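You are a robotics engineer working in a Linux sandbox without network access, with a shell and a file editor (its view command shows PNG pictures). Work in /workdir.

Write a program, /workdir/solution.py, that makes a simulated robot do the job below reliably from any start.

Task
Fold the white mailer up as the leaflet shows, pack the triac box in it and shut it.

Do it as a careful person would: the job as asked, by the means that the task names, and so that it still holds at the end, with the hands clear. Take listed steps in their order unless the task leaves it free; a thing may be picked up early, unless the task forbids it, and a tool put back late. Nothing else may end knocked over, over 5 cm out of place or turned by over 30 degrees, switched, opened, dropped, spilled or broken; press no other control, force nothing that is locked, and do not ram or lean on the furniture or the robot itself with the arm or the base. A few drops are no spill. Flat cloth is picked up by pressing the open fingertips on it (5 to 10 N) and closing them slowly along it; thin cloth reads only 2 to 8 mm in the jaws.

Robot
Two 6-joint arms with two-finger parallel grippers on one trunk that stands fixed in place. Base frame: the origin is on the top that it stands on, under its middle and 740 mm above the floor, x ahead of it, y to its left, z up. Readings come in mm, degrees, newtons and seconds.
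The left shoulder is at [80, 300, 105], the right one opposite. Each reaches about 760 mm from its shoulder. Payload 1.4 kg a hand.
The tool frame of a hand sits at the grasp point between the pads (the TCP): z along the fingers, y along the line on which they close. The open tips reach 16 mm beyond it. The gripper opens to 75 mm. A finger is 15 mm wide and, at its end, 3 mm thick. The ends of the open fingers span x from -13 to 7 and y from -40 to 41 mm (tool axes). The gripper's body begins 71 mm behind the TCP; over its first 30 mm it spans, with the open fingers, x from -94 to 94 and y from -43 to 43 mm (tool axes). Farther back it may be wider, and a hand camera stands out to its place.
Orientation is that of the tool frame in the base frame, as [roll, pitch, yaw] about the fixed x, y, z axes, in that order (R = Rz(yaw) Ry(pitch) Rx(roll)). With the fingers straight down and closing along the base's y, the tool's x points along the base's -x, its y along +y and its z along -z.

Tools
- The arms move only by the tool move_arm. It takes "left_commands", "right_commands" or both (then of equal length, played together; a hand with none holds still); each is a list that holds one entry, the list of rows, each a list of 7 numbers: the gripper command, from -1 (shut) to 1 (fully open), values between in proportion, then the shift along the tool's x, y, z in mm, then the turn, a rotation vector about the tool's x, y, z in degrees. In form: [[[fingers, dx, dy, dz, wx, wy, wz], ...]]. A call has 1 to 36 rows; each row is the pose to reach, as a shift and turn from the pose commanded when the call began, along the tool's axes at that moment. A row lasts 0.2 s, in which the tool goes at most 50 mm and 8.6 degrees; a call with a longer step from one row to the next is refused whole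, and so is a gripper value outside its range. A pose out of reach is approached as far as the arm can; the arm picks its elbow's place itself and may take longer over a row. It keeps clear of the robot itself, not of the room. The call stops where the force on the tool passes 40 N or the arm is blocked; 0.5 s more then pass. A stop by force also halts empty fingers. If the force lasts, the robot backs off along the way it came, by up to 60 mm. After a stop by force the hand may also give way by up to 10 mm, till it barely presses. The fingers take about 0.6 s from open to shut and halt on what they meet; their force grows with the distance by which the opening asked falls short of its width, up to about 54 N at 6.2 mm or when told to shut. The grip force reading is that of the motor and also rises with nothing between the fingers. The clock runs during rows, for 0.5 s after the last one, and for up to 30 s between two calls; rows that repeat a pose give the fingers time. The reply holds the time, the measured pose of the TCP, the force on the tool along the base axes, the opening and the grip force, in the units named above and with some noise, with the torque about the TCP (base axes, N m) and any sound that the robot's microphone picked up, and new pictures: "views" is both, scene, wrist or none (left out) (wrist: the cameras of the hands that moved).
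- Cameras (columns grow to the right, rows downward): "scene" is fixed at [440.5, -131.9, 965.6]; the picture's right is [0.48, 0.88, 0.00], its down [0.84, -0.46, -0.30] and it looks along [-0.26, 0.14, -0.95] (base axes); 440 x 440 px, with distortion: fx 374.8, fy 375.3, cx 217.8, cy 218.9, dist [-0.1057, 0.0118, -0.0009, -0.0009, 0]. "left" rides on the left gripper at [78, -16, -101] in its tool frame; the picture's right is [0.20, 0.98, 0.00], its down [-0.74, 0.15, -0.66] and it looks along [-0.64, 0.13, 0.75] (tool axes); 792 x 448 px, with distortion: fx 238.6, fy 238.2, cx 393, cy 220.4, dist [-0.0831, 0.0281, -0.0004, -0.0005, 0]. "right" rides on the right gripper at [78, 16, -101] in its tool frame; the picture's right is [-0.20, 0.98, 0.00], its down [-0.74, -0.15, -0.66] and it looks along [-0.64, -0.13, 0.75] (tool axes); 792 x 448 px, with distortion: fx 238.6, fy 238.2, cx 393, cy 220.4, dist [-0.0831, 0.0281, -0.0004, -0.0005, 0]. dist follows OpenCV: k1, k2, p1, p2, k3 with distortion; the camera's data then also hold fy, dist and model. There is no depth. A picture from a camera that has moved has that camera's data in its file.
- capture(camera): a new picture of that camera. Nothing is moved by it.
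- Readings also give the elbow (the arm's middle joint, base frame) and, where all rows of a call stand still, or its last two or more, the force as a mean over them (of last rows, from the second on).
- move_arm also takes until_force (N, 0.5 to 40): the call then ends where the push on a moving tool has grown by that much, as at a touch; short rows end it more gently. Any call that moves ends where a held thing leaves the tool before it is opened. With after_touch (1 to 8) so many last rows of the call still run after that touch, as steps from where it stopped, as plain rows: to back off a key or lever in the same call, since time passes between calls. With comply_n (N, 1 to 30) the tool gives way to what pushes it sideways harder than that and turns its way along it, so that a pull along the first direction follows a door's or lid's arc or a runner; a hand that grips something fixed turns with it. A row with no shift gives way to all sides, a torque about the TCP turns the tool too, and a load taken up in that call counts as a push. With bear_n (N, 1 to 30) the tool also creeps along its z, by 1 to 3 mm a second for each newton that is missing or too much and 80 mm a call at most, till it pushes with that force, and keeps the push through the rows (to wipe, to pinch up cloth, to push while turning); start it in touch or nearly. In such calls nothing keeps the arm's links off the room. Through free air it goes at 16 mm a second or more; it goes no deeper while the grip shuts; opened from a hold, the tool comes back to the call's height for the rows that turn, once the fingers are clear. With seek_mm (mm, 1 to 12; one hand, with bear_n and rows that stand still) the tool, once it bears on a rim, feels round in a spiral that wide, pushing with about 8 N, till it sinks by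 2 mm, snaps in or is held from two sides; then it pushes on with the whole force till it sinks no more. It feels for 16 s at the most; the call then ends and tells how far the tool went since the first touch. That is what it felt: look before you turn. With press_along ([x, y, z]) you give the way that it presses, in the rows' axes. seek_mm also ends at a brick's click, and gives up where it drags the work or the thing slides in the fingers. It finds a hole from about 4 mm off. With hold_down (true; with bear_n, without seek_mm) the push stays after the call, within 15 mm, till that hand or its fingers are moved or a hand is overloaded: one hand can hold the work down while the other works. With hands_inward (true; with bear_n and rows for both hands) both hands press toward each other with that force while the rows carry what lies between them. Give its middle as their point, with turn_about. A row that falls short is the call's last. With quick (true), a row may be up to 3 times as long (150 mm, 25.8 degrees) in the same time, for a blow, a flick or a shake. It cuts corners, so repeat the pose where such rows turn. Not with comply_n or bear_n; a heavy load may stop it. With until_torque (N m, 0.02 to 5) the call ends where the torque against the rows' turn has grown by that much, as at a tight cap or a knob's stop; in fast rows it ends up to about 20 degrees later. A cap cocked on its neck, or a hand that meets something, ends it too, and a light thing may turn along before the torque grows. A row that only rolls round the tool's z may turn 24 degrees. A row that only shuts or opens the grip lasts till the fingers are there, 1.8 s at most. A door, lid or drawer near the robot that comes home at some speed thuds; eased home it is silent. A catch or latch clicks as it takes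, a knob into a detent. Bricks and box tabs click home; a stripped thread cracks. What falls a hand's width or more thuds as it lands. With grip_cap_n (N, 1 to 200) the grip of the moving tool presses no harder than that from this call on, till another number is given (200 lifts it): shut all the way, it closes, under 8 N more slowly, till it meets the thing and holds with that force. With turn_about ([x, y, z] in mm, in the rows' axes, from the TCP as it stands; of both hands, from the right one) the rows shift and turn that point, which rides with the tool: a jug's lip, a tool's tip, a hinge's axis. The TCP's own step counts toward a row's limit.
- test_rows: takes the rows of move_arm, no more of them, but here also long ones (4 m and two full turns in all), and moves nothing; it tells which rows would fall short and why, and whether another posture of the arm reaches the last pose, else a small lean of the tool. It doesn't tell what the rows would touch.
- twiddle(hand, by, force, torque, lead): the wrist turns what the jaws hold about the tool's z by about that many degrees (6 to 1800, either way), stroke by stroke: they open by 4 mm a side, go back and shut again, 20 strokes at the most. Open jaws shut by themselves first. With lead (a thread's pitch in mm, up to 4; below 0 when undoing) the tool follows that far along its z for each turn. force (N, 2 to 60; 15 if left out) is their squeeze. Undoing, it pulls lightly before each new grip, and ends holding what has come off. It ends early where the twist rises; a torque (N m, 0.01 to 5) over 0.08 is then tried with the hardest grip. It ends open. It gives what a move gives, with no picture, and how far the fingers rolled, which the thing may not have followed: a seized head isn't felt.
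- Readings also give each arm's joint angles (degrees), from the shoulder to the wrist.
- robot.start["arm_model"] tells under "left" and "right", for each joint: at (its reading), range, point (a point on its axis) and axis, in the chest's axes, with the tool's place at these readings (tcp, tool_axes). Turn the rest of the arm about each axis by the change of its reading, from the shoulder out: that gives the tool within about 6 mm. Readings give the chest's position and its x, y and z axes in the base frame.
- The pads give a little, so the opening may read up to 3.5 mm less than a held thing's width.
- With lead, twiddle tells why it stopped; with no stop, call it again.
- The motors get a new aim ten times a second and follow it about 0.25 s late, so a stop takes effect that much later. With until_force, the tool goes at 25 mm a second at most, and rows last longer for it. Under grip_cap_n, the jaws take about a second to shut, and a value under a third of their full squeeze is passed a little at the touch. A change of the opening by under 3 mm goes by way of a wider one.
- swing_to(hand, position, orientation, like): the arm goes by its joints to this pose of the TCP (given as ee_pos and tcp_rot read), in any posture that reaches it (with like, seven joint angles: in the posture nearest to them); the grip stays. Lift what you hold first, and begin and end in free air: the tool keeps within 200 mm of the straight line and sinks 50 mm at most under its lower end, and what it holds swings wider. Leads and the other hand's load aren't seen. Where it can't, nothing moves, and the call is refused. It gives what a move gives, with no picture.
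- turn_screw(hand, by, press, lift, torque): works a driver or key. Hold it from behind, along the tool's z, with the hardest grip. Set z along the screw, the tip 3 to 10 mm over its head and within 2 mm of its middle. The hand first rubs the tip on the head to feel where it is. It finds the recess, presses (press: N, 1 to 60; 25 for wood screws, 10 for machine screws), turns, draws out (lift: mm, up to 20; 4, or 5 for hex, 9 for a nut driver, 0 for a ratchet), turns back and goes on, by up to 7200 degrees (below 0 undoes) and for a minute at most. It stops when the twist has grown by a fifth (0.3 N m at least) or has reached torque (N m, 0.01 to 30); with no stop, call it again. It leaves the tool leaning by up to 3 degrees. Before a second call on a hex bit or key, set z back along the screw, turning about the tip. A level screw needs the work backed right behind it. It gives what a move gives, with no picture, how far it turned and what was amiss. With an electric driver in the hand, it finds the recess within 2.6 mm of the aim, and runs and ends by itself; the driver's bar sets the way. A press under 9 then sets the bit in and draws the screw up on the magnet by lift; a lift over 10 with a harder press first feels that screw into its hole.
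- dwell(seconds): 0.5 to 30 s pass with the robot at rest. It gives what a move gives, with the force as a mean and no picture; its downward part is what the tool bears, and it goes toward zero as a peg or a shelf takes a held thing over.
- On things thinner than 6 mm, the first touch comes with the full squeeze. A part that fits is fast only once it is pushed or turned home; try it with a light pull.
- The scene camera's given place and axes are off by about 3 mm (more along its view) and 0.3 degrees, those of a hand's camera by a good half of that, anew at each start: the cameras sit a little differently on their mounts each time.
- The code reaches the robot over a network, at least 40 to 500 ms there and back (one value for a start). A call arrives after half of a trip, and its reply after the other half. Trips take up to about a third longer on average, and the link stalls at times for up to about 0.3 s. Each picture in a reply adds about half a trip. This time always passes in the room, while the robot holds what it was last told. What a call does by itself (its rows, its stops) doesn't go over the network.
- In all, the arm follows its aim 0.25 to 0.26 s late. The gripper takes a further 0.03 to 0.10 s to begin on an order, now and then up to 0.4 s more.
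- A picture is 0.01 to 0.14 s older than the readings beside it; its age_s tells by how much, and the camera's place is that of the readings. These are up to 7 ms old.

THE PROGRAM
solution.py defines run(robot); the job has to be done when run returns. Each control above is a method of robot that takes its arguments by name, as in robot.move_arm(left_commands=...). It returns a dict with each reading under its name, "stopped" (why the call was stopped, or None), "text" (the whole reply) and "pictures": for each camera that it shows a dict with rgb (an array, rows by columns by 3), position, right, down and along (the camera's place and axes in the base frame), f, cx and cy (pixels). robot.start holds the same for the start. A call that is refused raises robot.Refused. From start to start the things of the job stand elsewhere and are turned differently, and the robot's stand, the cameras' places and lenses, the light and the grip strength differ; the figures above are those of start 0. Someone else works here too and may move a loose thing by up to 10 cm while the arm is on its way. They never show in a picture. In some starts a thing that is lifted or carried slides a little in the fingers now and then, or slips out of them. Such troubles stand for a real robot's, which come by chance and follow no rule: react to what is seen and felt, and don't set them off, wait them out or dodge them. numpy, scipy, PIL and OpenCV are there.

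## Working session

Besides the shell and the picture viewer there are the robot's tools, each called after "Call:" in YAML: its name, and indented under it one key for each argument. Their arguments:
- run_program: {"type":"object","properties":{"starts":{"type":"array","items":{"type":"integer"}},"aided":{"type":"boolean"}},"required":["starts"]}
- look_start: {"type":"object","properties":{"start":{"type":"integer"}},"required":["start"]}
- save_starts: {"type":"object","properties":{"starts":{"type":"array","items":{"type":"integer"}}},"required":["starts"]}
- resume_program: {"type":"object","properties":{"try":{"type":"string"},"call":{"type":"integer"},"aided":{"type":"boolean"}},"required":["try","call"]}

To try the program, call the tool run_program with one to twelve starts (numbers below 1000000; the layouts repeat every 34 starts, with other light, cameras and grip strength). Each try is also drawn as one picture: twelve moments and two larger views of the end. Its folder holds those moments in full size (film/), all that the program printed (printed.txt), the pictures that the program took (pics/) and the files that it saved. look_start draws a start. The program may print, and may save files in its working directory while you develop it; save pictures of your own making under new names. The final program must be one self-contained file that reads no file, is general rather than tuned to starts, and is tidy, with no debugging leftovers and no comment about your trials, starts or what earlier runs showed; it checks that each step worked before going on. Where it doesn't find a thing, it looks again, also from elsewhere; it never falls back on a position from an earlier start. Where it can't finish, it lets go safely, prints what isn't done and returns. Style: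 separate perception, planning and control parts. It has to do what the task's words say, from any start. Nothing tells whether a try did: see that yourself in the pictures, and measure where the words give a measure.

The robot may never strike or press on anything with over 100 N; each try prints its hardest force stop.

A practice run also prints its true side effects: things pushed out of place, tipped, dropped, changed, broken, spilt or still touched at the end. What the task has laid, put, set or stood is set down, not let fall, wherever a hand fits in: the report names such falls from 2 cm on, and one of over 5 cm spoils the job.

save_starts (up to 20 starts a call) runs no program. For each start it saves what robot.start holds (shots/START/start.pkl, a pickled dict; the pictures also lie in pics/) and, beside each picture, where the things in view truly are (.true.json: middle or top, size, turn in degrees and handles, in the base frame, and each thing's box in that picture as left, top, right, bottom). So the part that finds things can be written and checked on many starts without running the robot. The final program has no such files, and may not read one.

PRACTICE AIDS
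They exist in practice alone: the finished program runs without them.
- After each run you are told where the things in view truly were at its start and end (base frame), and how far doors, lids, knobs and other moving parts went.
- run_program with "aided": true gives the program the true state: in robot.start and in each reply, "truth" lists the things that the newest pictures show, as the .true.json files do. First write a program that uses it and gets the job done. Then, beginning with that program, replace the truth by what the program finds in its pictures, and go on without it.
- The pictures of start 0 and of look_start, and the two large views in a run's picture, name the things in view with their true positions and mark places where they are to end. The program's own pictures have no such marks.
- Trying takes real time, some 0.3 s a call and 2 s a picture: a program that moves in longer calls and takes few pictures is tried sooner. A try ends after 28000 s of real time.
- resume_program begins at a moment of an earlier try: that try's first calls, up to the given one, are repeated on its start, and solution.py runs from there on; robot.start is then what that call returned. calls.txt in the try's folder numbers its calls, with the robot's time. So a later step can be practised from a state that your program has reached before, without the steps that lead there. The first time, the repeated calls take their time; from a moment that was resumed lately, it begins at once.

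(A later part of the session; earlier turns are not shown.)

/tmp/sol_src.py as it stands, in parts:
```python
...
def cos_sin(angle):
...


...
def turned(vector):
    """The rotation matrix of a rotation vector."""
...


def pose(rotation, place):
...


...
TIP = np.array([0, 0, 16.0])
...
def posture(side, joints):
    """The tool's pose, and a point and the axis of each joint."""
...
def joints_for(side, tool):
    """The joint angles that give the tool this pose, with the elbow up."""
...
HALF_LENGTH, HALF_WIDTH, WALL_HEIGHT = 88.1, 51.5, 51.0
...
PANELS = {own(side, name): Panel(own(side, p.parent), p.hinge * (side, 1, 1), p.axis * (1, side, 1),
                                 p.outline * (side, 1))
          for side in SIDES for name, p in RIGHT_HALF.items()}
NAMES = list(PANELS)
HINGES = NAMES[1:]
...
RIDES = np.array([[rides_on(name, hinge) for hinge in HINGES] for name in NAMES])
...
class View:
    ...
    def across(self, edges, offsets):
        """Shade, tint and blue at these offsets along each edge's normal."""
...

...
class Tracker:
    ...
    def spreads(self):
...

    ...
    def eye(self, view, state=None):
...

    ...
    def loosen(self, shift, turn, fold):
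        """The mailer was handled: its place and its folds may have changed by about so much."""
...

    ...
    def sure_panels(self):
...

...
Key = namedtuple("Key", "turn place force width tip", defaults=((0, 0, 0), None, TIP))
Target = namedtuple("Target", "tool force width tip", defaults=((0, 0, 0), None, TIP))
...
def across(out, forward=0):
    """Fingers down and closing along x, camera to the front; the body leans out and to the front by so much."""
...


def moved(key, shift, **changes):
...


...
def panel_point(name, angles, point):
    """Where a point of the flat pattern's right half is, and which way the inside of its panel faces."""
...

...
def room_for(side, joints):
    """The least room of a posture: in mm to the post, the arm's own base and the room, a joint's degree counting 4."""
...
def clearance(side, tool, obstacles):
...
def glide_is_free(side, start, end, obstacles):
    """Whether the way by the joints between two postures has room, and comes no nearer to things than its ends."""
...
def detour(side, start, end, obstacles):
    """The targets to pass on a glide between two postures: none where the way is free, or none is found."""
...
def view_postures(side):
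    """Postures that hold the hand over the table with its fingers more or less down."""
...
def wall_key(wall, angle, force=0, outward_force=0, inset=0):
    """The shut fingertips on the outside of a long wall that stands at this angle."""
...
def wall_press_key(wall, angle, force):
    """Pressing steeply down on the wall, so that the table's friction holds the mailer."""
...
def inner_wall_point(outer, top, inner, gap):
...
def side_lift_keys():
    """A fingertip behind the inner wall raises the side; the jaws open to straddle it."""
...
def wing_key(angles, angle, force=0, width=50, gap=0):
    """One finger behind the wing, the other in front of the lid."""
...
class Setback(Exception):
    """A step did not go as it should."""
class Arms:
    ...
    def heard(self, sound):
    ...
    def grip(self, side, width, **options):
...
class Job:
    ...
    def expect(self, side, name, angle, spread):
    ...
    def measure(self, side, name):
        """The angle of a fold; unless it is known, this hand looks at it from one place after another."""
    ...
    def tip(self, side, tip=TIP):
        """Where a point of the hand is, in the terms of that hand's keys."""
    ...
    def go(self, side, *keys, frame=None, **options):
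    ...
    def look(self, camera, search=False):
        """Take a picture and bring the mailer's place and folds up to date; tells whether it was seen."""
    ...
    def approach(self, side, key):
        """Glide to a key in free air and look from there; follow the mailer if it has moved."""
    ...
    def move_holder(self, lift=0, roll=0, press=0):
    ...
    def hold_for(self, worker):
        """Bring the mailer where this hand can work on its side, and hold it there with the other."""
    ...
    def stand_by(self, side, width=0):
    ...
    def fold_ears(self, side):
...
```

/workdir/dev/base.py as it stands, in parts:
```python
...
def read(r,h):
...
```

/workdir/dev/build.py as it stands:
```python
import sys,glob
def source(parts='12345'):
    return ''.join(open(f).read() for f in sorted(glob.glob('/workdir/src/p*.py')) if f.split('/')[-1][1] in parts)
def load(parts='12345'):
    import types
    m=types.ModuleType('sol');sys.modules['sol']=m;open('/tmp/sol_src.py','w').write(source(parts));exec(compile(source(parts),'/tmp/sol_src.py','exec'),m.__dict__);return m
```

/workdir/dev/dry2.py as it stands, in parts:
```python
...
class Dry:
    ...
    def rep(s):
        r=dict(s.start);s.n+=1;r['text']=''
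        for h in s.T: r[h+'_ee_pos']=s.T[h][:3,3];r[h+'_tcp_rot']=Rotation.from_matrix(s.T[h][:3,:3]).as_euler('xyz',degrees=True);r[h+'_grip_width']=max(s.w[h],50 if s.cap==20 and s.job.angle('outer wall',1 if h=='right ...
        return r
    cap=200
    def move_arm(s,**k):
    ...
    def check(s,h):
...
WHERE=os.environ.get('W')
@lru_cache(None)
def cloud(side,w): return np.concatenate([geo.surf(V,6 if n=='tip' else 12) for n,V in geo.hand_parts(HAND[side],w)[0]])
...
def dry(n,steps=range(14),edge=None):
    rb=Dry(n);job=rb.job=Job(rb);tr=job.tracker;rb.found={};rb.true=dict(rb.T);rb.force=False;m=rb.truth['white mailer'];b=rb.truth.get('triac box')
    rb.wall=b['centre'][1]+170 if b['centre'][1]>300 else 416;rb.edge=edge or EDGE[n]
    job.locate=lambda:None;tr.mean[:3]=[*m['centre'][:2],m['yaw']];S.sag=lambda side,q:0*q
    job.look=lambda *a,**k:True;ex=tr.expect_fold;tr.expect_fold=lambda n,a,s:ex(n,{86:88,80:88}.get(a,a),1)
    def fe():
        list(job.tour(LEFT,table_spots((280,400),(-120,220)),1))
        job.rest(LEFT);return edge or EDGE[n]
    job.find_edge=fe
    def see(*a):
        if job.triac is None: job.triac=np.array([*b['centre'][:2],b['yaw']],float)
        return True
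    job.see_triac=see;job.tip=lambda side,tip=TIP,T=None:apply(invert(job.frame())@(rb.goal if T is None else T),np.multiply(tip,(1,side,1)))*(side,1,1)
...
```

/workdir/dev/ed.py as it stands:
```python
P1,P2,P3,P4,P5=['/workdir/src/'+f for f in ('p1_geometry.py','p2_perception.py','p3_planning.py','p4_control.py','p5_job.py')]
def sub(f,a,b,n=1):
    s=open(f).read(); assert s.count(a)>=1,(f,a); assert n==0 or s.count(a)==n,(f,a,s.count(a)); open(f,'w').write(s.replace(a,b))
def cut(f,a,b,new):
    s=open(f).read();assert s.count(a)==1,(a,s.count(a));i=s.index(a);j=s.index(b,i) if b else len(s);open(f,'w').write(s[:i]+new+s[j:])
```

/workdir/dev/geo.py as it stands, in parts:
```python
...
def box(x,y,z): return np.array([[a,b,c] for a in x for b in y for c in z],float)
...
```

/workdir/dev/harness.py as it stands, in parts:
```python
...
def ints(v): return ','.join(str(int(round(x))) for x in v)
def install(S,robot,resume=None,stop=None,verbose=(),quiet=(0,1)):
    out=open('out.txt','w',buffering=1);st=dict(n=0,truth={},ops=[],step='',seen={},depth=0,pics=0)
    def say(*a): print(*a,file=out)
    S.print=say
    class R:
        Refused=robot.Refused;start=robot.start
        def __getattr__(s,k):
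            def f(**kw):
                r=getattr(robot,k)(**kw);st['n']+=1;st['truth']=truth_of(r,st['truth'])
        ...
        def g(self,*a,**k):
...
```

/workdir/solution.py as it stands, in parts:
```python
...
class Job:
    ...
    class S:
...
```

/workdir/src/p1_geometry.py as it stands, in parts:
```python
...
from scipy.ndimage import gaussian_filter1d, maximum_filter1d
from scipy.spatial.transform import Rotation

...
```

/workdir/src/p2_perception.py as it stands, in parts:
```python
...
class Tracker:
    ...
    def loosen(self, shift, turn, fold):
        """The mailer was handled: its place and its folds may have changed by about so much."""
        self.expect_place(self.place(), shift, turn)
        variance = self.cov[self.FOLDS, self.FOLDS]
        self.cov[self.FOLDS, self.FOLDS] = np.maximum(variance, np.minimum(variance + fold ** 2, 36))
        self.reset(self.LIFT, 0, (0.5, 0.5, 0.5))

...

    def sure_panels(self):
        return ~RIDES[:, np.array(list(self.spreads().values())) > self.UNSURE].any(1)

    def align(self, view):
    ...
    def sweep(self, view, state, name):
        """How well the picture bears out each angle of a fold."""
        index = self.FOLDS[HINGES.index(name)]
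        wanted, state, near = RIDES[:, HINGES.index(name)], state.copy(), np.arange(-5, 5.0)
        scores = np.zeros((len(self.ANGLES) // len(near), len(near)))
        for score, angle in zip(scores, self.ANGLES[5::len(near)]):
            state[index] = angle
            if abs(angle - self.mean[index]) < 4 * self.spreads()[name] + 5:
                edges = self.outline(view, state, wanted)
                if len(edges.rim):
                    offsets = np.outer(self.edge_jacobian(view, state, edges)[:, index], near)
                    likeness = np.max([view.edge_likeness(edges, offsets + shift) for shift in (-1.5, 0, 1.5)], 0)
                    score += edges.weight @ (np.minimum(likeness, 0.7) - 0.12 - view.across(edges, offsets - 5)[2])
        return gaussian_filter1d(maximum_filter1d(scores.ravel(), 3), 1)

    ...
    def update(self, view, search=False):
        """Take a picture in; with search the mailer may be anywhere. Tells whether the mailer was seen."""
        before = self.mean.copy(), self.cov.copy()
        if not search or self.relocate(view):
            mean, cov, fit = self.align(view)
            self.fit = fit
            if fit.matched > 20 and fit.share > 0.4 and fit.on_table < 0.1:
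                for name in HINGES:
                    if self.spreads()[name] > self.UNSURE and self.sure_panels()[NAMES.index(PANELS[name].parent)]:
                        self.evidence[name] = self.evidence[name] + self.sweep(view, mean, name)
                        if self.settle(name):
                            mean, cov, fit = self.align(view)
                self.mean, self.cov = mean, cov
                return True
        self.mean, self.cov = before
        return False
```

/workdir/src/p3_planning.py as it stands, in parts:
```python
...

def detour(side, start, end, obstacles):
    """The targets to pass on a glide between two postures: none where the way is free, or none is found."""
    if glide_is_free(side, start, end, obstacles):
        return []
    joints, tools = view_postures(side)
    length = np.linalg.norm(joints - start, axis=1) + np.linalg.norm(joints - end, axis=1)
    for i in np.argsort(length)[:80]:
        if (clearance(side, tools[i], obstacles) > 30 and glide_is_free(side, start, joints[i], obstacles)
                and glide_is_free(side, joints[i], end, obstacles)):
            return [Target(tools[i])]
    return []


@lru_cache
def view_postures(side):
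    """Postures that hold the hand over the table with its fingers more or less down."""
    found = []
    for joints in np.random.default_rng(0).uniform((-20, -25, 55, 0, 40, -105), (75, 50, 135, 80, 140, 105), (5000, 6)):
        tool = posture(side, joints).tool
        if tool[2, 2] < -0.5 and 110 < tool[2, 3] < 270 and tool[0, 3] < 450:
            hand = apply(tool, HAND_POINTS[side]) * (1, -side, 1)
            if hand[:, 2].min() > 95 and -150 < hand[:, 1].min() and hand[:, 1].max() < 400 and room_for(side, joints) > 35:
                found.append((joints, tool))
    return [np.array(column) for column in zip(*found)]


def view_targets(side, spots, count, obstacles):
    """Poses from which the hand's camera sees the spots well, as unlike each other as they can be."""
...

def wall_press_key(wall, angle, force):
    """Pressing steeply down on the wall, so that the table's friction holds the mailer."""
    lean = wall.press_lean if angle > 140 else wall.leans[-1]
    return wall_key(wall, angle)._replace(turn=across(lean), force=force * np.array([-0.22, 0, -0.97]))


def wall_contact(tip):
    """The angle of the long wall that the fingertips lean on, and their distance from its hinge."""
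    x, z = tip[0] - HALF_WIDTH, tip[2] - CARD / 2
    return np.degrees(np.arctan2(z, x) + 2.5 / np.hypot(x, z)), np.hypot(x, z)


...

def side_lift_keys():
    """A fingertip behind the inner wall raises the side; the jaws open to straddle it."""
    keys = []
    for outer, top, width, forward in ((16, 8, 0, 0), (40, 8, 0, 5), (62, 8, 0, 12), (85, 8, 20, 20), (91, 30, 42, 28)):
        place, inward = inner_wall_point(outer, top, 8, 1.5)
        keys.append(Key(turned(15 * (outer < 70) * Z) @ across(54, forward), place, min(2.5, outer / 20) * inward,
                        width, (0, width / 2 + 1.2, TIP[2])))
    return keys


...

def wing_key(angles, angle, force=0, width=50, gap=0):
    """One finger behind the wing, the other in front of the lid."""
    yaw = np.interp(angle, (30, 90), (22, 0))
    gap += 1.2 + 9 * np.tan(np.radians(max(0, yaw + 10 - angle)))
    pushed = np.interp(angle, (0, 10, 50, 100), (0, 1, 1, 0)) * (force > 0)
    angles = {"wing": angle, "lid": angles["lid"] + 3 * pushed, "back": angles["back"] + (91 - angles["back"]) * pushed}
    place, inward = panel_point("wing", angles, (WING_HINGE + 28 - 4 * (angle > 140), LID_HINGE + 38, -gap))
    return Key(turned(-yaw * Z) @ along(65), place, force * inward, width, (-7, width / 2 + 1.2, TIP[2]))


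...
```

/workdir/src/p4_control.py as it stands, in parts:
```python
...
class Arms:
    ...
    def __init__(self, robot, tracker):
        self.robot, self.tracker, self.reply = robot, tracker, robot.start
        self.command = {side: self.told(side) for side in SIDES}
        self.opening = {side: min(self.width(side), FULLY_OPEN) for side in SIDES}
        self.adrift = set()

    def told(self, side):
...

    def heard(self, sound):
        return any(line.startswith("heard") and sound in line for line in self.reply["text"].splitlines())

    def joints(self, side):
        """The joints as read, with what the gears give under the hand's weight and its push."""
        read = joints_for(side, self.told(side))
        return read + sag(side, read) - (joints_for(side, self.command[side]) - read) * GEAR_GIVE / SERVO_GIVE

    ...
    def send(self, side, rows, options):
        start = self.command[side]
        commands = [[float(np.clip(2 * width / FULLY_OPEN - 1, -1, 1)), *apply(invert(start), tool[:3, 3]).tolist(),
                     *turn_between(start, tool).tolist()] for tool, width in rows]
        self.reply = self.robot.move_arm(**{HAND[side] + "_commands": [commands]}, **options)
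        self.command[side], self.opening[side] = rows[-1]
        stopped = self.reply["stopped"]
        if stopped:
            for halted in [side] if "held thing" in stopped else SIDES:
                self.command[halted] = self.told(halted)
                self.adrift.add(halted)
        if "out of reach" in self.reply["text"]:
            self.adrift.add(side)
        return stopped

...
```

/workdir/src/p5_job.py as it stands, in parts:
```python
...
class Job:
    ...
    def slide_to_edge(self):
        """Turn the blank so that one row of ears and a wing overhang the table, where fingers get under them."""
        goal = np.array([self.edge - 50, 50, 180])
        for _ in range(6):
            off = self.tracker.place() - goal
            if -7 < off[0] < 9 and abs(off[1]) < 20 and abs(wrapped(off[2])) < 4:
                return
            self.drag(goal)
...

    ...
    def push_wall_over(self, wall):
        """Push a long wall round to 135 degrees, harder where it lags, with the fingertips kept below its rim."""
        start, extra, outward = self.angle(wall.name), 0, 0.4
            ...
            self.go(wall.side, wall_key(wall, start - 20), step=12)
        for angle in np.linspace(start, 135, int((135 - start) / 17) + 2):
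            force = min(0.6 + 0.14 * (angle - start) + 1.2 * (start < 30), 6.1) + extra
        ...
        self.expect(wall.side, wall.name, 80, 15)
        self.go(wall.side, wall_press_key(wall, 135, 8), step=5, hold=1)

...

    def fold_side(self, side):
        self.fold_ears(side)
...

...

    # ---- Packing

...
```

```bash
cd /workdir && python - <<'E'
import sys; sys.path.insert(0,'dev')
from ed import *
cut(P3,'def detour(','@lru_cache','''def detour(side, start, end, obstacles):
    """The targets to pass on a glide between two postures: none where the way is free, or none is found."""
    if glide_is_free(side, start, end, obstacles):
        return []
    backed = [joints_for(side, posture(side, joints).tool @ pose(np.eye(3), -way * Z))
              for joints in (start, end) for way in (40, 90, 150)]
    stops = [(joints, posture(side, joints).tool) for joints in backed if room_for(side, joints) > 15]
    stops += [stop for stop in zip(*view_postures(side)) if clearance(side, stop[1], obstacles) > 30]
    nodes = np.array([start, end] + [joints for joints, _ in stops])
    cost = (((nodes[:, None] - nodes) * (2, 2, 1.5, 1, 1, 0.6)) ** 2).sum(2) + 50 ** 2
    free = lru_cache(None)(lambda a, b: glide_is_free(side, nodes[a], nodes[b], obstacles))
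    for _ in range(100):
        following, way = dijkstra(cost, indices=1, return_predecessors=True)[1], [0]
        while way[-1] != 1:
            way.append(following[way[-1]])
        blocked = [leg for leg in zip(way, way[1:]) if not free(*leg)]
        if not blocked:
            for node in way[1:-1]:
                if free(way[way.index(node) - 1], way[way.index(node) + 1]):
                    way.remove(node)
            return [Target(stops[node - 2][1]) for node in way[1:-1]]
        for a, b in blocked:
            cost[a, b] = cost[b, a] = 1e9
    return []


''')
sub(P1,'from scipy.spatial.transform','from scipy.sparse.csgraph import dijkstra\nfrom scipy.spatial.transform')
sub('/workdir/dev/dry2.py','        return r\n    S.detour','        if r: rb.found[(rb.step,"via",rb.n)]=(0,"%d %.1fs"%(len(r),time.time()-t))\n        return r\n    S.detour')
E
export OMP_NUM_THREADS=1; time (W=1 python dev/dry2.py "[33]" "range(3,6)" > /tmp/a & W=1 python dev/dry2.py "[4]" "range(3,6)" >/tmp/b; wait; cat /tmp/a /tmp/b)
```

```text
33 calls 258 rows 2180 1 via 1 1.3s; 4 via 2 2.0s; 4 push_wall_ l.hands 16@26,70,32; 4 crease_wal l.hands 11@20,70,25; 5 via 1 1.2s; 5 ~fold_ear l.lw 3@140,41,46; 5 fold_ear l.wall 0@106,14,70
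4 calls 267 rows 2229 4 via 2 1.5s; 4 push_wall_ l.hands 16@26,70,32; 4 crease_wal l.hands 11@20,70,25; 4 via 1 1.0s; 4 via 1 1.4s; 4 via 1 1.2s; 5 move_holde r.ccam 92@40,-52,26; 5 ~fold_ear l.wall -3@146,-78,38; 5 ~fold_ear l.cam 97@146,-78,38; 5 fold_ear l.cam 99@143,-78,31; 5 via 1 1.3s; 5 via 1 1.2s; 5 via 1 1.1s; 5 via 1 1.3s; 5 ~fold_ear l.lw 3@142,45,45; 5 fold_ear l.wall -11@106,14,70; 5 ~stand_by l.wall -5@108,13,73; 5 via 1 1.2s; 5 via 1 1.1s; 5 via 1 1.2s
real	0m40.997s
user	1m12.132s
sys	0m0.390s
```

```bash
cd /workdir && cat > o <<'E'
#!/usr/bin/env python
"""o [run] [suffix] [steps in full, e.g. 3,4 | last] [steps with looks]"""
import sys,glob,re,time
a=sys.argv[1:]+['']*4
run=int(a[0]) if a[0].strip('-') else max(int(d.split('/')[-1].split('_')[0]) for d in glob.glob('/workdir/runs/*_*'))
print(time.strftime('%H:%M'))
for d in sorted(glob.glob('/workdir/runs/%03d_*%s'%(run,a[1].strip('-')))):
    print('==',d.split('/')[-1]);L=open(d+'/out.txt').read().split('\n');step=-1
    last=max([int(l.split()[0]) for l in L if re.match(r'\d+ ',l)] or [0])
    full=[last] if a[2]=='last' else [int(x) for x in a[2].split(',') if x.strip('-')];looks=full+[int(x) for x in a[3].split(',') if x]
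    line=''
    for l in L:
        if re.match(r'\d+ ',l):
            step=int(l.split()[0]);m=re.match(r'\d+ .* (#\d+) (\d\d:\d\d)(.*)',l)
            if line: print(line)
            line='%d%s%s'%(step,m[1],m[3]);state={}
            if step in looks: print(line);line=''
            continue
        if l.startswith('   '):
            if step in full: print(re.sub(r'^ +(\w{4})\w*',r' \1',l))
            elif step>=0:
                ch=re.search(r' w\d+( .*)',l)
                if ch and step not in looks:
                    for t in re.findall(r' (@\S+ t\d+|[A-Za-z]+-?\d+)',ch[1]):
                        k=re.match(r'@|[A-Za-z]+',t)[0];line=re.sub(r' %s'%(r'@\S+ t\d+' if k=='@' else k+r'-?\d+(?= |$)'),'',line)+' '+t
        elif l.startswith(' #'):
            if step in looks: print(l.rstrip('| '))
            elif ' NO ' in l and step>0: line+=' NO'+l.split()[0]
            elif re.search(r' d(\d\d+)',l) and step>0: line+=' (%s%s)'%(l.split()[0],re.search(r' d\d+',l)[0])
            if step not in looks and '|' in l:
                for t in re.findall(r' (@\S+ t\d+|[A-Za-z]+-?\d+)',l.split('|')[1]):
                    k=re.match(r'@|[A-Za-z]+',t)[0];line=re.sub(r' %s'%(r'@\S+ t\d+' if k=='@' else k+r'-?\d+(?= |$)'),'',line)+' '+t
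        elif l.startswith('  !') and step not in looks: line+=' '+re.sub(r'\(1 is at the shoulder\)|hand ','',l.strip())[:70 if 'stopped' in l else 26]
        elif l.startswith(' edge'): line+=l
        elif l.strip():
            if line: print(line);line=''
            print(re.sub(r'(Not done: [^;]*).*',r'\1',l))
    if line: print(line)
    p=open(d+'/printed.txt').read() if glob.glob(d+'/printed.txt') else ''
    if 'Traceback' in p: print(p[-500:])
E
sed -i 's/verbose=(),quiet=(0,1)/verbose=range(20),quiet=()/' dev/harness.py; ./mk tries=1; ./o 45
```

```text
05:14
== 045_start4
3#44  L1 lw2 (#84 d23) lbe-13 rbe-13 B88 @239,74,-175 t0
4#107  lfe-6 @240,77,-173 t0 (#153 d10) rfe-4 F52
Setback at 'raise the front wall': the front stands at 53 degrees
 !#180 right out of reach, 
Not done: raise the front wall
end #182 05:09 err 21,-8,2,-13,25,1 -13,2,7,26,5,32
```

Call:
run_program:
  starts: [4,6]
  aided: true

```text
start 4: the program ran to its end; ended at 356 s after 130 calls; force stops 1, the hardest at 40 N; side effects: none; picture: runs/046_start4/film.png
truly, at the start (base frame, mm): white mailer middle [194.0, -152.0, 2.0], turned 98.0 degrees; triac box middle [185.0, 144.0, 14.0], turned 69.0 degrees; white mailer inside top [190.0, -153.0, 3.0], turned 98.0 degrees; white mailer left front ear middle [283.0, -247.0, 2.0], turned to -0.0 degrees (shut 90.0, open 0.0); white mailer left inner wall middle [218.0, -317.0, 2.0], turned to 0.0 degrees (shut 90.0, open 0.0); white mailer left wall top middle [214.0, -290.0, 2.0], turned to -0.0 degrees (shut 90.0, open 0.0); white mailer left outer wall middle [210.0, -263.0, 2.0], turned to -0.0 degrees (shut 90.0, open 0.0); white mailer front wall middle [268.0, -141.0, 2.0], turned to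 0.0 degrees (shut 90.0, open 0.0); white mailer left back ear middle [136.0, -269.0, 2.0], turned to 0.0 degrees (shut 90.0, open 0.0); white mailer right front ear middle [251.0, -35.0, 2.0], turned to -0.0 degrees (shut 90.0, open 0.0); white mailer back wall middle [119.0, -163.0, 2.0], turned to -0.0 degrees (shut 90.0, open 0.0); white mailer right outer wall middle [177.0, -41.0, 2.0], turned to -0.0 degrees (shut 90.0, open 0.0); white mailer left lid wing middle [59.0, -267.0, 2.0], turned to 0.0 degrees (shut 90.0, open 0.0); white mailer lid middle [46.0, -174.0, 2.0], turned to -0.0 degrees (shut 90.0, open 0.0); white mailer right back ear middle [105.0, -57.0, 2.0], turned to 0.0 degrees (shut 90.0, open 0.0)
truly, at the end (base frame, mm): white mailer middle [238.0, 88.0, 2.0], turned -172.0 degrees; triac box middle [222.0, 350.0, 14.0], turned -180.0 degrees; white mailer inside top [238.0, 84.0, 3.0], turned -172.0 degrees; white mailer front wall middle [227.0, 162.0, 2.0], turned to 0.4 degrees (shut 90.0, open 0.0); white mailer left front ear middle [334.0, 175.0, 2.0], turned to -0.0 degrees (shut 90.0, open 0.0); white mailer left outer wall middle [349.0, 103.0, 1.0], turned to -0.3 degrees (shut 90.0, open 0.0); white mailer left wall top middle [376.0, 106.0, 1.0], turned to -0.0 degrees (shut 90.0, open 0.0); white mailer left inner wall middle [402.0, 110.0, 1.0], turned to -0.0 degrees (shut 90.0, open 0.0); white mailer back wall middle [245.0, 36.0, 26.0], turned to 88.4 degrees (shut 90.0, open 0.0); white mailer left back ear middle [351.0, 45.0, 24.0], turned to -13.2 degrees (shut 90.0, open 0.0); white mailer left lid wing middle [338.0, 48.0, 101.0], turned to 1.3 degrees (shut 90.0, open 0.0); white mailer lid middle [245.0, 34.0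, 99.0], turned to 0.8 degrees (shut 90.0, open 0.0); white mailer tuck flap middle [245.0, 33.0, 170.0], turned to 0.0 degrees (shut 90.0, open 0.0); white mailer right back ear middle [140.0, 16.0, 24.0], turned to -13.2 degrees (shut 90.0, open 0.0)
truly, parts that move: white mailer left front ear turns from 90 (shut) to 0 (open) degrees: -0 at the start, -0 to -0 on the way, -0 at the end; white mailer left inner wall turns from 90 (shut) to 0 (open) degrees: 0 at the start, 0 to 0 on the way, -0 at the end; white mailer left wall top turns from 90 (shut) to 0 (open) degrees: -0 at the start, -0 to -0 on the way, -0 at the end; white mailer left outer wall turns from 90 (shut) to 0 (open) degrees: -0 at the start, -0.3 to -0 on the way, -0.3 at the end; white mailer front wall turns from 90 (shut) to 0 (open) degrees: 0 at the start, 0 to 0.4 on the way, 0.4 at the end; white mailer left back ear turns from 90 (shut) to 0 (open) degrees: 0 at the start, -28.2 to 0 on the way, -13.2 at the end; white mailer right front ear turns from 90 (shut) to 0 (open) degrees: -0 at the start, -0 to 0.1 on the way, 0.1 at the end; white mailer back wall turns from 90 (shut) to 0 (open) degrees: -0 at the start, -0 to 148.2 on the way, 88.4 at the end

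start 6: the program ran to its end; ended at 741 s after 300 calls; force stops 0; side effects: none; picture: runs/046_start6/film.png
truly, at the start (base frame, mm): white mailer middle [160.0, 140.0, 2.0], turned 98.0 degrees; triac box middle [127.0, 575.0, 14.0], turned -125.0 degrees; white mailer inside top [156.0, 140.0, 3.0], turned 98.0 degrees; white mailer right front ear middle [218.0, 257.0, 2.0], turned to -0.0 degrees (shut 90.0, open 0.0); white mailer front wall middle [235.0, 151.0, 2.0], turned to 0.0 degrees (shut 90.0, open 0.0); white mailer right outer wall middle [144.0, 251.0, 2.0], turned to -0.0 degrees (shut 90.0, open 0.0); white mailer right wall top middle [140.0, 278.0, 2.0], turned to 0.0 degrees (shut 90.0, open 0.0); white mailer right inner wall middle [136.0, 305.0, 2.0], turned to 0.0 degrees (shut 90.0, open 0.0); white mailer left front ear middle [249.0, 45.0, 2.0], turned to -0.0 degrees (shut 90.0, open 0.0); white mailer right back ear middle [71.0, 235.0, 2.0], turned to 0.0 degrees (shut 90.0, open 0.0); white mailer left outer wall middle [177.0, 29.0, 2.0], turned to -0.0 degrees (shut 90.0, open 0.0); white mailer left inner wall middle [185.0, -24.0, 2.0], turned to 0.0 degrees (shut 90.0, open 0.0); white mailer back wall middle [85.0, 129.0, 2.0], turned to -0.0 degrees (shut 90.0, open 0.0); white mailer left wall top middle [181.0, 2.0, 2.0], turned to -0.0 degrees (shut 90.0, open 0.0); scrap tray middle [55.0, -495.0, 13.0], turned 88.0 degrees; white mailer left back ear middle [103.0, 23.0, 2.0], turned to 0.0 degrees (shut 90.0, open 0.0)
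truly, at the end (base frame, mm): white mailer middle [255.0, 51.0, 2.0], turned -88.0 degrees; triac box middle [127.0, 575.0, 14.0], turned -125.0 degrees; white mailer inside top [259.0, 51.0, 3.0], turned -88.0 degrees; white mailer left lid wing middle [301.0, 146.0, 101.0], turned to 1.1 degrees (shut 90.0, open 0.0); white mailer left wall top middle [252.0, 136.0, 50.0], turned to 89.2 degrees (shut 90.0, open 0.0); white mailer left outer wall middle [252.0, 139.0, 26.0], turned to 89.4 degrees (shut 90.0, open 0.0); white mailer left inner wall middle [252.0, 132.0, 26.0], turned to 90.0 degrees (shut 90.0, open 0.0); white mailer right inner wall middle [260.0, -82.0, 65.0], turned to 1.4 degrees (shut 90.0, open 0.0); white mailer tuck flap middle [303.0, 52.0, 170.0], turned to -0.0 degrees (shut 90.0, open 0.0); white mailer lid middle [305.0, 52.0, 99.0], turned to 0.6 degrees (shut 90.0, open 0.0); white mailer right lid wing middle [308.0, -42.0, 101.0], turned to -0.3 degrees (shut 90.0, open 0.0); white mailer right wall top middle [259.0, -70.0, 42.0], turned to 8.6 degrees (shut 90.0, open 0.0); white mailer back wall middle [306.0, 52.0, 26.0], turned to 90.8 degrees (shut 90.0, open 0.0); white mailer right outer wall middle [259.0, -53.0, 20.0], turned to 51.2 degrees (shut 90.0, open 0.0); white mailer right back ear middle [287.0, -34.0, 24.0], turned to 87.3 degrees (shut 90.0, open 0.0); white mailer front wall middle [203.0, 49.0, 25.0], turned to 89.4 degrees (shut 90.0, open 0.0)
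truly, parts that move: white mailer right front ear turns from 90 (shut) to 0 (open) degrees: -0 at the start, -36.7 to 154.1 on the way, 89.7 at the end; white mailer front wall turns from 90 (shut) to 0 (open) degrees: 0 at the start, 0 to 148.7 on the way, 89.4 at the end; white mailer right outer wall turns from 90 (shut) to 0 (open) degrees: -0 at the start, -0.2 to 91.5 on the way, 51.2 at the end; white mailer right wall top turns from 90 (shut) to 0 (open) degrees: 0 at the start, 0 to 23.2 on the way, 8.6 at the end; white mailer right inner wall turns from 90 (shut) to 0 (open) degrees: 0 at the start, -2.6 to 13.3 on the way, 1.4 at the end; white mailer left front ear turns from 90 (shut) to 0 (open) degrees: -0 at the start, -36.7 to 157.1 on the way, 89.4 at the end; white mailer right back ear turns from 90 (shut) to 0 (open) degrees: 0 at the start, -25 to 146.3 on the way, 87.3 at the end; white mailer left outer wall turns from 90 (shut) to 0 (open) degrees: -0 at the start, -0.5 to 90.9 on the way, 89.4 at the end
```

```bash
cd /workdir && ./o
```

```text
05:36
== 046_start4
0#0  @194,-152,98 t0
1#20  edge 291.0
2#34  @244,47,-177 t0
3#43  L1 lw2 (#81 d31) B88 lbe-13 rbe-13 @238,88,-172 t0 (#106 d21)
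4#107  !#119 stopped in row 7 (left hand): the force on the tool passed its l
Setback at 'raise the front wall': stopped in row 7 (left hand): the force on the tool passed its limit at 40 N (the readings are from after the stop); the commanded pose is now the measured one
 !#123 stopped in row 3 (left hand): the arm was blocked (forearm on so
The left hand could not be drawn back: stopped in row 3 (left hand): the arm was blocked (forearm on something outside); the commanded pose is now the measured one
Not done: raise the front wall
end #130 05:21 err 22,-8,2,-12,26,1 -14,2,6,26,5,32
== 046_start6
0#0  @160,140,98 t0
1#19  edge 339.0
2#35  @293,49,-179 t0
3#44  L1 lw2 B87 lbe-11 rbe-11 @291,61,-178 t0 (#83 d18)
4#84  F89 lfe-18 rfe-18
5#118  @256,-44,-91 t3 lfe94 lbe89 F91 B87 lw2
6#166  ro2 B86 F90 lo91 lfe90 lbe90 !#191 heard: click lt90 li90 @255,-48,-91 t0
7#200  @253,46,-90 t0 rfe92 rbe87 B92 L1 rw1
8#250  rw0 @254,51,-88 t0 rfe88 rbe87 ro51 rt9 ri1
Setback at 'fold the right side wall': the right outer wall stands at 51 degrees
Not done: fold the right side wall
end #300 05:35 err 3,2,-2,10,20,3 -2,-2,2,9,1,-3
```

```bash
cd /workdir && ./o 46 start4 3 | sed -n '/^3/,/^4/p' | sed -n '12,32p'; ./o 46 start6 3 | sed -n '/^3/,/^4/p' | sed -n '19,28p';  ./o 46 start6 6,8 | sed -n '/^6/,$p'
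```

```text
 leve#62 R 141,61,42 e1,1,-3 F-1,1,1 w0 B50 L1 lw2
 #63 L ok 35/88/0 d4 e-4,-4,-2
 rais#64 R 105,1,26 e0,1,0 F1,1,0 w0
 push#65 R 85,1,21 e-1,1,2 F1,-1,1 w0
 push#66 R 77,-1,31 e0,-1,1 F1,0,-2 w0
 push#67 R 66,-1,38 e-2,-1,2 F1,0,-1 w0 B65
 push#68 R 54,0,42 e-3,0,3 F2,0,-2 w0 B83
 push#69 R 43,0,43 e-4,0,3 F3,0,1 w0 B99
 push#70 R 33,0,41 e-3,0,5 F4,-2,2 w0 B113
 push#71 R 26,0,32 e-1,0,1 F3,0,3 w0 B129
 push#72 R 35,-2,21 e8,-2,-9 F2,0,6 w0 B126
 rais#73 L 32,-3,10 e2,-3,-2 F0,-1,-1 w0
 rais#74 L 169,18,49 e-1,-2,-1 F-2,-3,0 w0
 crea#75 R 45,-3,4 e22,-3,-23 F2,1,6 w0 B84 @244,59,-175 t0
 crea#76 R 45,-4,5 e23,-4,-20 F4,1,14 w0 B82 @243,63,-175 t0
 crea#78 R 62,0,36 e-2,0,1 F-1,-1,0 w0 B70 @243,72,-174 t0
 rais#79 R 188,-3,69 e-2,-3,-1 F-1,-1,-1 w0
 #81 L ok 132/95/0 d31 e-3,-3,-2
 #83 L ok 118/94/0 d0 e-3,-2,-2
 hold#84 L 31,0,9 e1,0,1 F0,-1,0 w0
 hold#85 L 32,-2,6 e2,-2,5 F3,-1,24 w0
 push#70 R 43,-2,42 e-3,-2,3 F3,0,1 w0 B100
 push#71 R 32,-2,40 e-4,-2,3 F3,-2,3 w0 B116
 push#72 R 23,-2,35 e-5,-2,4 F2,-1,4 w0 B131
 push#73 R 29,-1,26 e2,-1,-5 F1,1,6 w0 B133
 rais#74 L 30,-1,8 e0,-1,-4 F0,-1,-1 w0
 rais#75 L 169,21,48 e-1,1,-2 F-1,-1,-1 w0
 crea#76 R 28,-2,24 e5,-2,-3 F2,1,10 w0 B137 lbe-3 rbe-3
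 crea#77 R 26,-2,23 e5,-2,-1 F3,0,14 w0 B141 lbe-9 rbe-9
 crea#78 R 25,-2,23 e4,-2,-1 F3,1,17 w0 B143 lbe-14 rbe-14
 crea#80 R 62,1,35 e-2,1,1 F0,2,1 w0 B87 lbe-11 rbe-11 @291,61,-178 t0
6#166 
 #168 L ok 192/85/0 d1 e-5,1,0
 #170 L ok 132/62/0 d4 e-6,2,0
 move#171 R 44,-52,35 e4,-1,-3 F0,-1,0 w2 F88 ro2 @255,-46,-91 t4
 lift#172 L 178,0,6 e4,0,-1 F2,0,0 w0 B86 lo2 @254,-51,-92 t3
 lift#173 L 178,0,11 e4,0,-5 F0,0,-1 w0 lo4 lt2
 move#174 R 45,-54,27 e5,-3,2 F5,-1,5 w2 F90 lo8 lt5 li4
 move#175 R 42,-53,29 e2,-2,3 F4,-1,11 w2
 #176 L ok 128/53/0 d4 e-7,2,0
 lift#177 L 173,-1,28 e5,6,-3 F3,2,0 w0 lo12 lt12 li11
 lift#178 L 148,-5,64 e-1,2,2 F1,0,0 w0 F93 lo40 lt8 li7
 lift#179 L 120,-7,85 e-2,0,5 F0,0,0 w0 F90 lo64
 lift#180 L 86,-9,93 e-3,-2,5 F2,0,1 w19 lo88 lt6 li6
 lift#181 L 65,-9,87 e-2,-2,5 F6,-2,5 w42 lfe100 lbe97 lo91 lt25 li13
 roll#182 L 54,-9,72 e0,-2,3 F1,0,3 w55 lt54 li12
 roll#183 L 53,-10,50 e4,-3,-6 F-1,0,2 w52 lfe94 lbe90 lt91
 roll#184 L 54,-10,40 e3,-3,-2 F2,-1,3 w46 lt98 li24
 roll#185 L 57,-8,32 e3,-1,0 F0,-1,3 w37 li40
 roll#186 L 58,-7,28 e-1,0,2 F-1,-1,2 w31 li48
 roll#187 L 61,-7,25 e-5,0,3 F1,0,2 w28 li55
 roll#188 L 80,-6,27 e-2,1,6 F-1,0,4 w19 lbe94 lt75 li93
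 roll#189 L 84,-6,26 e0,1,4 F-2,-1,3 w10 lfe90 lbe90 lt72 li108
 roll#190 L 83,-7,25 e-2,0,3 F2,-1,2 w9 lt76 li104
  !#191 heard: click
 roll#191 L 80,-5,25 e-4,2,7 F0,0,17 w9 lt90 li90
 roll#192 L 84,-6,23 e-1,1,5 F2,-2,4 w9
 roll#194 L 130,-21,98 e0,-1,-2 F-1,-1,-2 w26
 #196 L ok 50/86/0 d1 e-6,1,0 lt-7 li+7
 #198 L ok 199/82/0 d2 e-6,0,0 lt-7 li+7
 #200 L ok 164/82/0 d1 e-6,0,0 lt-7 | @255,-48,-91 t0
7#200  @253,46,-90 t0 rfe92 rbe87 B92 L1 rw1
8#250 
 #252 R ok 182/76/0 d1 e-7,0,0 lo-6 lt-18 li+5
 #255 R ok 150/77/0 d2 e-6,-1,0 lo-6 lt-17 li+5
 move#256 L 42,-51,36 e1,-1,-2 F0,0,-1 w2 ro1 @251,46,-90 t4
 lift#257 R 177,0,5 e3,0,-2 F1,0,0 w0
 lift#258 R 176,0,12 e2,0,-4 F2,1,-2 w0 ro4 rt2
 move#259 L 41,-52,28 e0,-2,3 F4,-2,4 w2 ro10 rt5 ri5
 move#260 L 38,-51,30 e-3,-1,4 F2,0,8 w2
 #261 R ok 168/79/0 d2 e-8,0,0 lo-6 lt-17 li+5
 lift#262 R 171,0,28 e3,7,-3 F2,0,0 w0 ro14 rt12 ri11
 lift#263 R 148,-4,63 e-1,3,2 F1,2,-1 w0 ro41 rt8 ri7
 lift#264 R 120,-6,84 e-2,1,3 F1,1,1 w0 ro64
 lift#265 R 86,-8,89 e-3,-1,2 F1,2,0 w19 rbe89 ro89 rt6 ri5 rw0
 lift#266 R 65,-7,86 e-1,0,5 F6,0,4 w42 rfe94 rbe94 ro91 rt23 ri13
 roll#267 R 52,-3,91 e-3,4,22 F19,-11,19 w55 rfe115 rbe115 ri11 @254,51,-88 t0
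 roll#268 R 47,-2,85 e-3,5,29 F18,-11,23 w53 rt7 ri-1
 roll#269 R 47,1,74 e-4,8,33 F13,-10,23 w45 rfe113 rbe113
 roll#270 R 48,2,63 e-6,9,30 F4,-5,16 w37 rfe99 rbe99
 roll#271 R 75,-7,23 e15,0,-3 F1,1,1 w30 rfe92 rbe88 ro72 rt10 ri2
 roll#272 R 77,-10,19 e11,-3,-3 F0,1,1 w28 rfe88 ro78
 roll#273 R 84,-9,24 e2,-2,3 F1,-2,4 w8 rbe90 ro90 rt7 ri-2
 roll#274 R 83,-8,23 e-1,-1,1 F-3,-1,3 w6 rt3
 roll#275 R 83,-9,23 e-2,-2,1 F1,-1,0 w5 rt6
 roll#276 R 80,-7,25 e-5,0,7 F0,-3,20 w5
 roll#277 R 84,-8,23 e-1,-1,5 F2,-3,3 w5
 roll#279 R 131,-20,97 e1,0,-3 F-1,0,-2 w25 rbe87 ro51 rt9 ri1
 #281 R ok 42/79/0 d5 e-11,-4,0 lo-6 lt-17 li+5 ro+38? rt+73 ri+96
 #283 R ok 103/62/0 d6 e-9,-1,0 lo-5 lt-16 li+5 rt+73 ri+96
 #285 R ok 148/89/0 d1 e-9,-1,0 lt-18 li+5 ro+38?
 #288 R ok 117/64/1 d1 e-8,-1,0 lt-20 rt+73 ri+96
 #290 R ok 83/85/0 d0 e-8,-1,0 lt-20 rt+74 ri+96
Setback at 'fold the right side wall': the right outer wall stands at 51 degrees
 let_#293 L 72,-50,64 e0,-1,-2 F0,-1,0 w16
 let_#299 R 175,-77,185 e0,0,-3 F2,1,-2 w14
Not done: fold the right side wall
end #300 05:35 err 3,2,-2,10,20,3 -2,-2,2,9,1,-3
```

```bash
cd /workdir && python - <<'E'
import sys; sys.path.insert(0,'dev')
from ed import *
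cut(P3,'def wall_press_key(','def wall_contact','''def wall_press_key(wall, angle, force):
    """Pressing down on the wall at a slant at which neither the fingers slip on it nor the mailer on the table."""
    cos, sin = cos_sin((180 - angle) / 2)
    lean = wall.press_lean if angle > 140 else wall.leans[-1]
    return wall_key(wall, angle)._replace(turn=across(lean), force=force * np.array([-sin, 0, -cos]))


''')
sub(P5,'''Push a long wall round to 135 degrees, harder''','''Push a long wall far over, harder''')
sub(P5,'np.linspace(start, 135, int((135 - start) / 17) + 2)','np.linspace(start, 140, int((140 - start) / 17) + 2)')
sub(P5,'wall_press_key(wall, 135, 8)','wall_press_key(wall, 138, 9)')
sub(P5,'goal = np.array([self.edge - 50, 50, 180])','goal = np.array([self.edge - 50, 38, 180])')
sub(P5,'abs(off[1]) < 20 and','abs(off[1]) < 15 and')
cut(P3,'def side_lift_keys(','def wing_key(','''def side_lift_key(outer, top=8, width=0, gap=1.5):
    """A fingertip behind the inner wall raises the side; at the end the jaws open to straddle it."""
    place, inward = inner_wall_point(outer, top, 8, gap)
    turn = turned(15 * (outer < 70) * Z) @ across(54, np.interp(outer, (16, 40, 62, 85, 91), (0, 5, 12, 20, 28)))
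    return Key(turn, place, min(2.5, outer / 20) * inward * (gap < 2), width, (0, width / 2 + 1.2, TIP[2]))


def side_hook_key(outer):
    """The lower finger behind an outer wall whose inner wall is already curled over, and lies in the open jaws."""
    place, _ = panel_point("outer wall", {"outer wall": outer}, (HALF_LENGTH + 30, -7, -3))
    return Key(across(50, 36), place, width=70, tip=(0, -35, TIP[2]))


def roll_over_keys():
    """One finger comes to lie on the outer wall while the other rolls the inner wall down into the box."""
    keys = []
    for top, inner, lean, force, outside in ((52, 10, 50, 3, 95.5), (74, 10, 40, 3, 92.5), (96, 10, 30, 3, 90.5),
                                             (96, 27, 16, 3, 90.5), (96, 43, 3, 2, 90.5), (96, 57, -8, 1, 90.5)):
        place, inward = inner_wall_point(91, top, inner, 0)
        (cos, sin), reach = cos_sin(lean), outside - place[0]
        width = reach / cos if lean > 0 else reach * cos - (50 - place[2]) * sin
        keys.append(Key(across(lean, 36), place, force * inward, width, (0, width / 2, TIP[2])))
    return keys


''')
cut(P5,'    def fold_side(','    # ---- Packing','''    def expect_side(self, side, angles, spreads):
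        for name, angle, spread in zip(("outer wall", "wall top", "inner wall"), angles, spreads):
            self.expect(side, name, angle, spread)

    def fold_side(self, side):
        """Raise the outer wall and roll the inner wall over until its tab clicks into the slot."""
        if self.angle("outer wall", side) < 25:
            self.fold_ears(side)
        self.hold_for(side)
        if self.measure(side, "outer wall") < 84:
            self.raise_side(side)
            clicked = self.roll_side_over(side)
            self.tracker.loosen(2, 1.5, 2)
            self.expect_side(side, *(((89.5, 90, 90), (4, 1, 1)) if clicked else ((70, 65, 70), (15, 9, 9))))
            self.stand_by(side)
            self.check(side, "outer wall", 84, 98)
        self.expect_side(side, (89.5, 90, 90), (0, 0, 0))

    def raise_side(self, side):
        outer, curl = self.angle("outer wall", side), self.angle("wall top", side) + self.angle("inner wall", side)
        if outer < 25:
            self.get_under_side(side)
        elif curl < 60:
            self.approach(side, side_lift_key(outer - 15, gap=20))
        else:
            self.approach(side, moved(side_hook_key(outer - 8), (40, 0, 25)))
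            self.go(side, *(side_hook_key(angle) for angle in np.linspace(outer - 8, 85, 4)), step=12, hold=1)
            return
        self.expect_side(side, (50, 10, 3), (12, 8, 8))
        for angle, top, width in ((16, 8, 0), (40, 8, 0), (62, 8, 0), (85, 8, 26), (91, 30, 54)):
            if angle > outer - 15:
                self.go(side, side_lift_key(angle, top, width), step=12, hold=1)

    def get_under_side(self, side):
        """The holder tips the mailer so that the fingertips get under the end of the side."""
        turn = side_lift_key(0).turn
        self.approach(side, Key(turn, (220, 0, 40), width=0))
        self.move_holder(lift=12, roll=4)
        self.go(side, Key(turn, (215, 0, 8)), Key(turn, (174, 0, 7)), step=12, hold=1)
        self.go(side, Key(turn, (174, 0, 16)))
        self.move_holder(lift=-1)
        self.move_holder(press=8)
        self.expect_side(side, (9, 5, 4), (4, 4, 4))
        self.tracker.loosen(3, 2, 1)
        self.look(side)

    def roll_side_over(self, side):
        """Tells whether the tab clicked home."""
        for key in roll_over_keys():
            self.go(side, key, step=8, turn=5, hold=1)
            if np.linalg.norm(self.tip(side, key.tip) - key.place) > 16:
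                raise Setback("the inner wall does not roll over")
        self.expect_side(side, (55, 55, 55), (12, 9, 9))
        seated, clicks = Key(across(0, 36), (84.6, -7, 18), width=0), self.arms.clicks
        for rock in (8, 11, 14):
            self.go(side, Key(across(-rock, 36), (82, -7, 21), width=0), hold=4, grip_cap_n=20)
            self.go(side, Key(across(0.7 * rock, 36), (84, -7, 22)), turn=3, hold=2)
            self.go(side, Key(across(0, 36), (84.6, -7, 22)), turn=3, hold=2)
            if self.arms.width(side) < 12:
                self.go(side, seated._replace(force=-16 * Z), step=4, hold=2, grip_cap_n=12)
                self.go(side, seated)
            if self.arms.clicks > clicks:
                break
            self.go(side, Key(across(-rock, 36), (79, -7, 21), width=25), hold=2)
        self.arms.grip(side, 26, grip_cap_n=200)
        self.go(side, Key(across(10, 36), (90, -25, 80)), Key(across(15, 25), (130, -20, 100)))
        return self.arms.clicks > clicks

''')
cut(P4,'    def heard(','    def joints(','')
sub(P4,'        self.adrift = set()\n','        self.adrift, self.clicks = set(), 0\n')
sub(P4,'''        stopped = self.reply["stopped"]
''','''        self.clicks += len(re.findall(r"heard.*click", self.reply["text"]))
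        stopped = self.reply["stopped"]
''')
sub(P2,'''        self.cov[self.FOLDS, self.FOLDS] = np.maximum(variance, np.minimum(variance + fold ** 2, 36))
''','''        self.cov[self.FOLDS, self.FOLDS] = np.maximum(variance, np.minimum(variance + fold ** 2, 36)) * (variance > 1e-6)
''')
sub(P2,'''its place and its folds may have changed by about so much."""''','''its place and the folds that are not locked may have changed by about so much."""''')
sub(P2,'''        wanted, state, near = RIDES[:, HINGES.index(name)], state.copy(), np.arange(-5, 5.0)
''','''        wanted = RIDES[:, HINGES.index(name)] & self.sure_panels(name)
        state, near = state.copy(), np.arange(-5, 5.0)
''')
sub(P2,'''    def sure_panels(self):
        return ~RIDES[:, np.array(list(self.spreads().values())) > self.UNSURE].any(1)
''','''    def sure_panels(self, given=None):
        """The panels whose folds are all about known, apart from a given one."""
        return ~RIDES[:, [spread > self.UNSURE and name != given for name, spread in self.spreads().items()]].any(1)
''')
sub(P2,"self.sure_panels()[NAMES.index(PANELS[name].parent)]","self.sure_panels(name)[NAMES.index(name)]")
sub('/workdir/dev/dry2.py',"r['text']=''","r['text']='heard: click'")
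sub('/workdir/dev/dry2.py',"{86:88,80:88}.get(a,a),1)","{86:88,80:88}.get(a,a),min(s,1))")
E
export OMP_NUM_THREADS=1; (W=1 python dev/dry2.py "[33]" "range(2,7)" > /tmp/a & W=1 python dev/dry2.py "[4]" "range(2,7)" >/tmp/b; wait; cat /tmp/a /tmp/b | sed 's/[0-9]* via [^;]*; //g'); ./o 46 start6 - 5,7 | sed -n '/^5/,/^6/p;/^7/,/^8/p'
```

```text
33 calls 312 rows 2852 4 push_wall_ l.hands 13@24,70,29; 4 crease_wal l.hands 11@20,70,25; 5 ~fold_ear l.lw 3@140,41,46; 5 fold_ear l.wall 0@106,14,70
4 calls 322 rows 2907 4 ~tour l.wall -1@49,28,174; 4 push_wall_ l.hands 13@24,70,29; 4 crease_wal l.hands 11@20,70,25; 5 move_holde r.ccam 92@40,-52,26; 5 ~fold_ear l.wall -3@146,-78,38; 5 ~fold_ear l.cam 97@146,-78,38; 5 fold_ear l.cam 99@143,-78,31; 5 ~fold_ear l.lw 3@142,45,45; 5 fold_ear l.wall -11@106,14,70; 5 ~stand_by l.wall -5@108,13,73; 6 move_holde r.ccam 92@40,-52,26; 6 roll_side_ l.wall -6@75,-7,45
5#118 
 #120 R ok 133/79/0 d1 e-2,0,0 lfe+14
 #128 L ok 148/85/1 d2 e-7,1,0 lfe+19
 #130 R ok 134/76/0 d2 e-6,1,0 lfe+19
 #135 L ok 238/83/0 d0 e-4,1,0 lfe+17
 #137 L ok 128/85/0 d2 e-5,1,0 lfe+17
 #143 L ok 128/95/0 d1 e-5,1,0
 #145 L ok 124/79/2 d1 e-5,1,0
 #148 L ok 142/86/1 d3 e-5,2,0
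 #154 L ok 127/88/0 d1 e-6,2,0
 #156 L ok 191/84/0 d2 e-5,2,0
 #158 L ok 249/84/0 d1 e-5,1,0
 #160 L ok 203/86/0 d1 e-5,1,0
 #166 L ok 149/88/0 d0 e-5,1,0
6#166  ro2 B86 F90 lo91 lfe90 lbe90 !#191 heard: click lt90 li90 @255,-48,-91 t0
7#200 
 #205 R ok 146/89/0 d2 e-6,-2,0 lt-8 li+7
 #207 L ok 192/87/0 d2 e-5,-1,0 lt-8 li+7
 #215 R ok 152/86/0 d3 e-5,-1,0 lt-9 li+7
 #217 L ok 184/84/0 d0 e-5,-1,0 lt-9 li+7
 #222 R ok 176/74/0 d1 e-5,-1,0 lt-18 li+5
 #224 R ok 136/91/2 d1 e-5,-1,0 lt-18 li+5
 #230 R ok 120/88/0 d1 e-5,-1,0 lt-18 li+5
 #232 R ok 147/69/4 d1 e-5,-1,0 lt-18 li+5
 #234 R ok 197/75/0 d1 e-5,0,0 lt-18 li+5
 #236 R ok 106/92/2 d1 e-5,0,0 lt-17 li+5
 #242 R ok 126/86/0 d1 e-6,0,0 lt-17 li+5
 #244 R ok 211/76/0 d0 e-6,0,0 lt-18 li+5
 #250 R ok 146/89/0 d2 e-7,0,0 lt-18 li+5
8#250  rw0 @254,51,-88 t0 rfe88 rbe87 ro51 rt9 ri1
```

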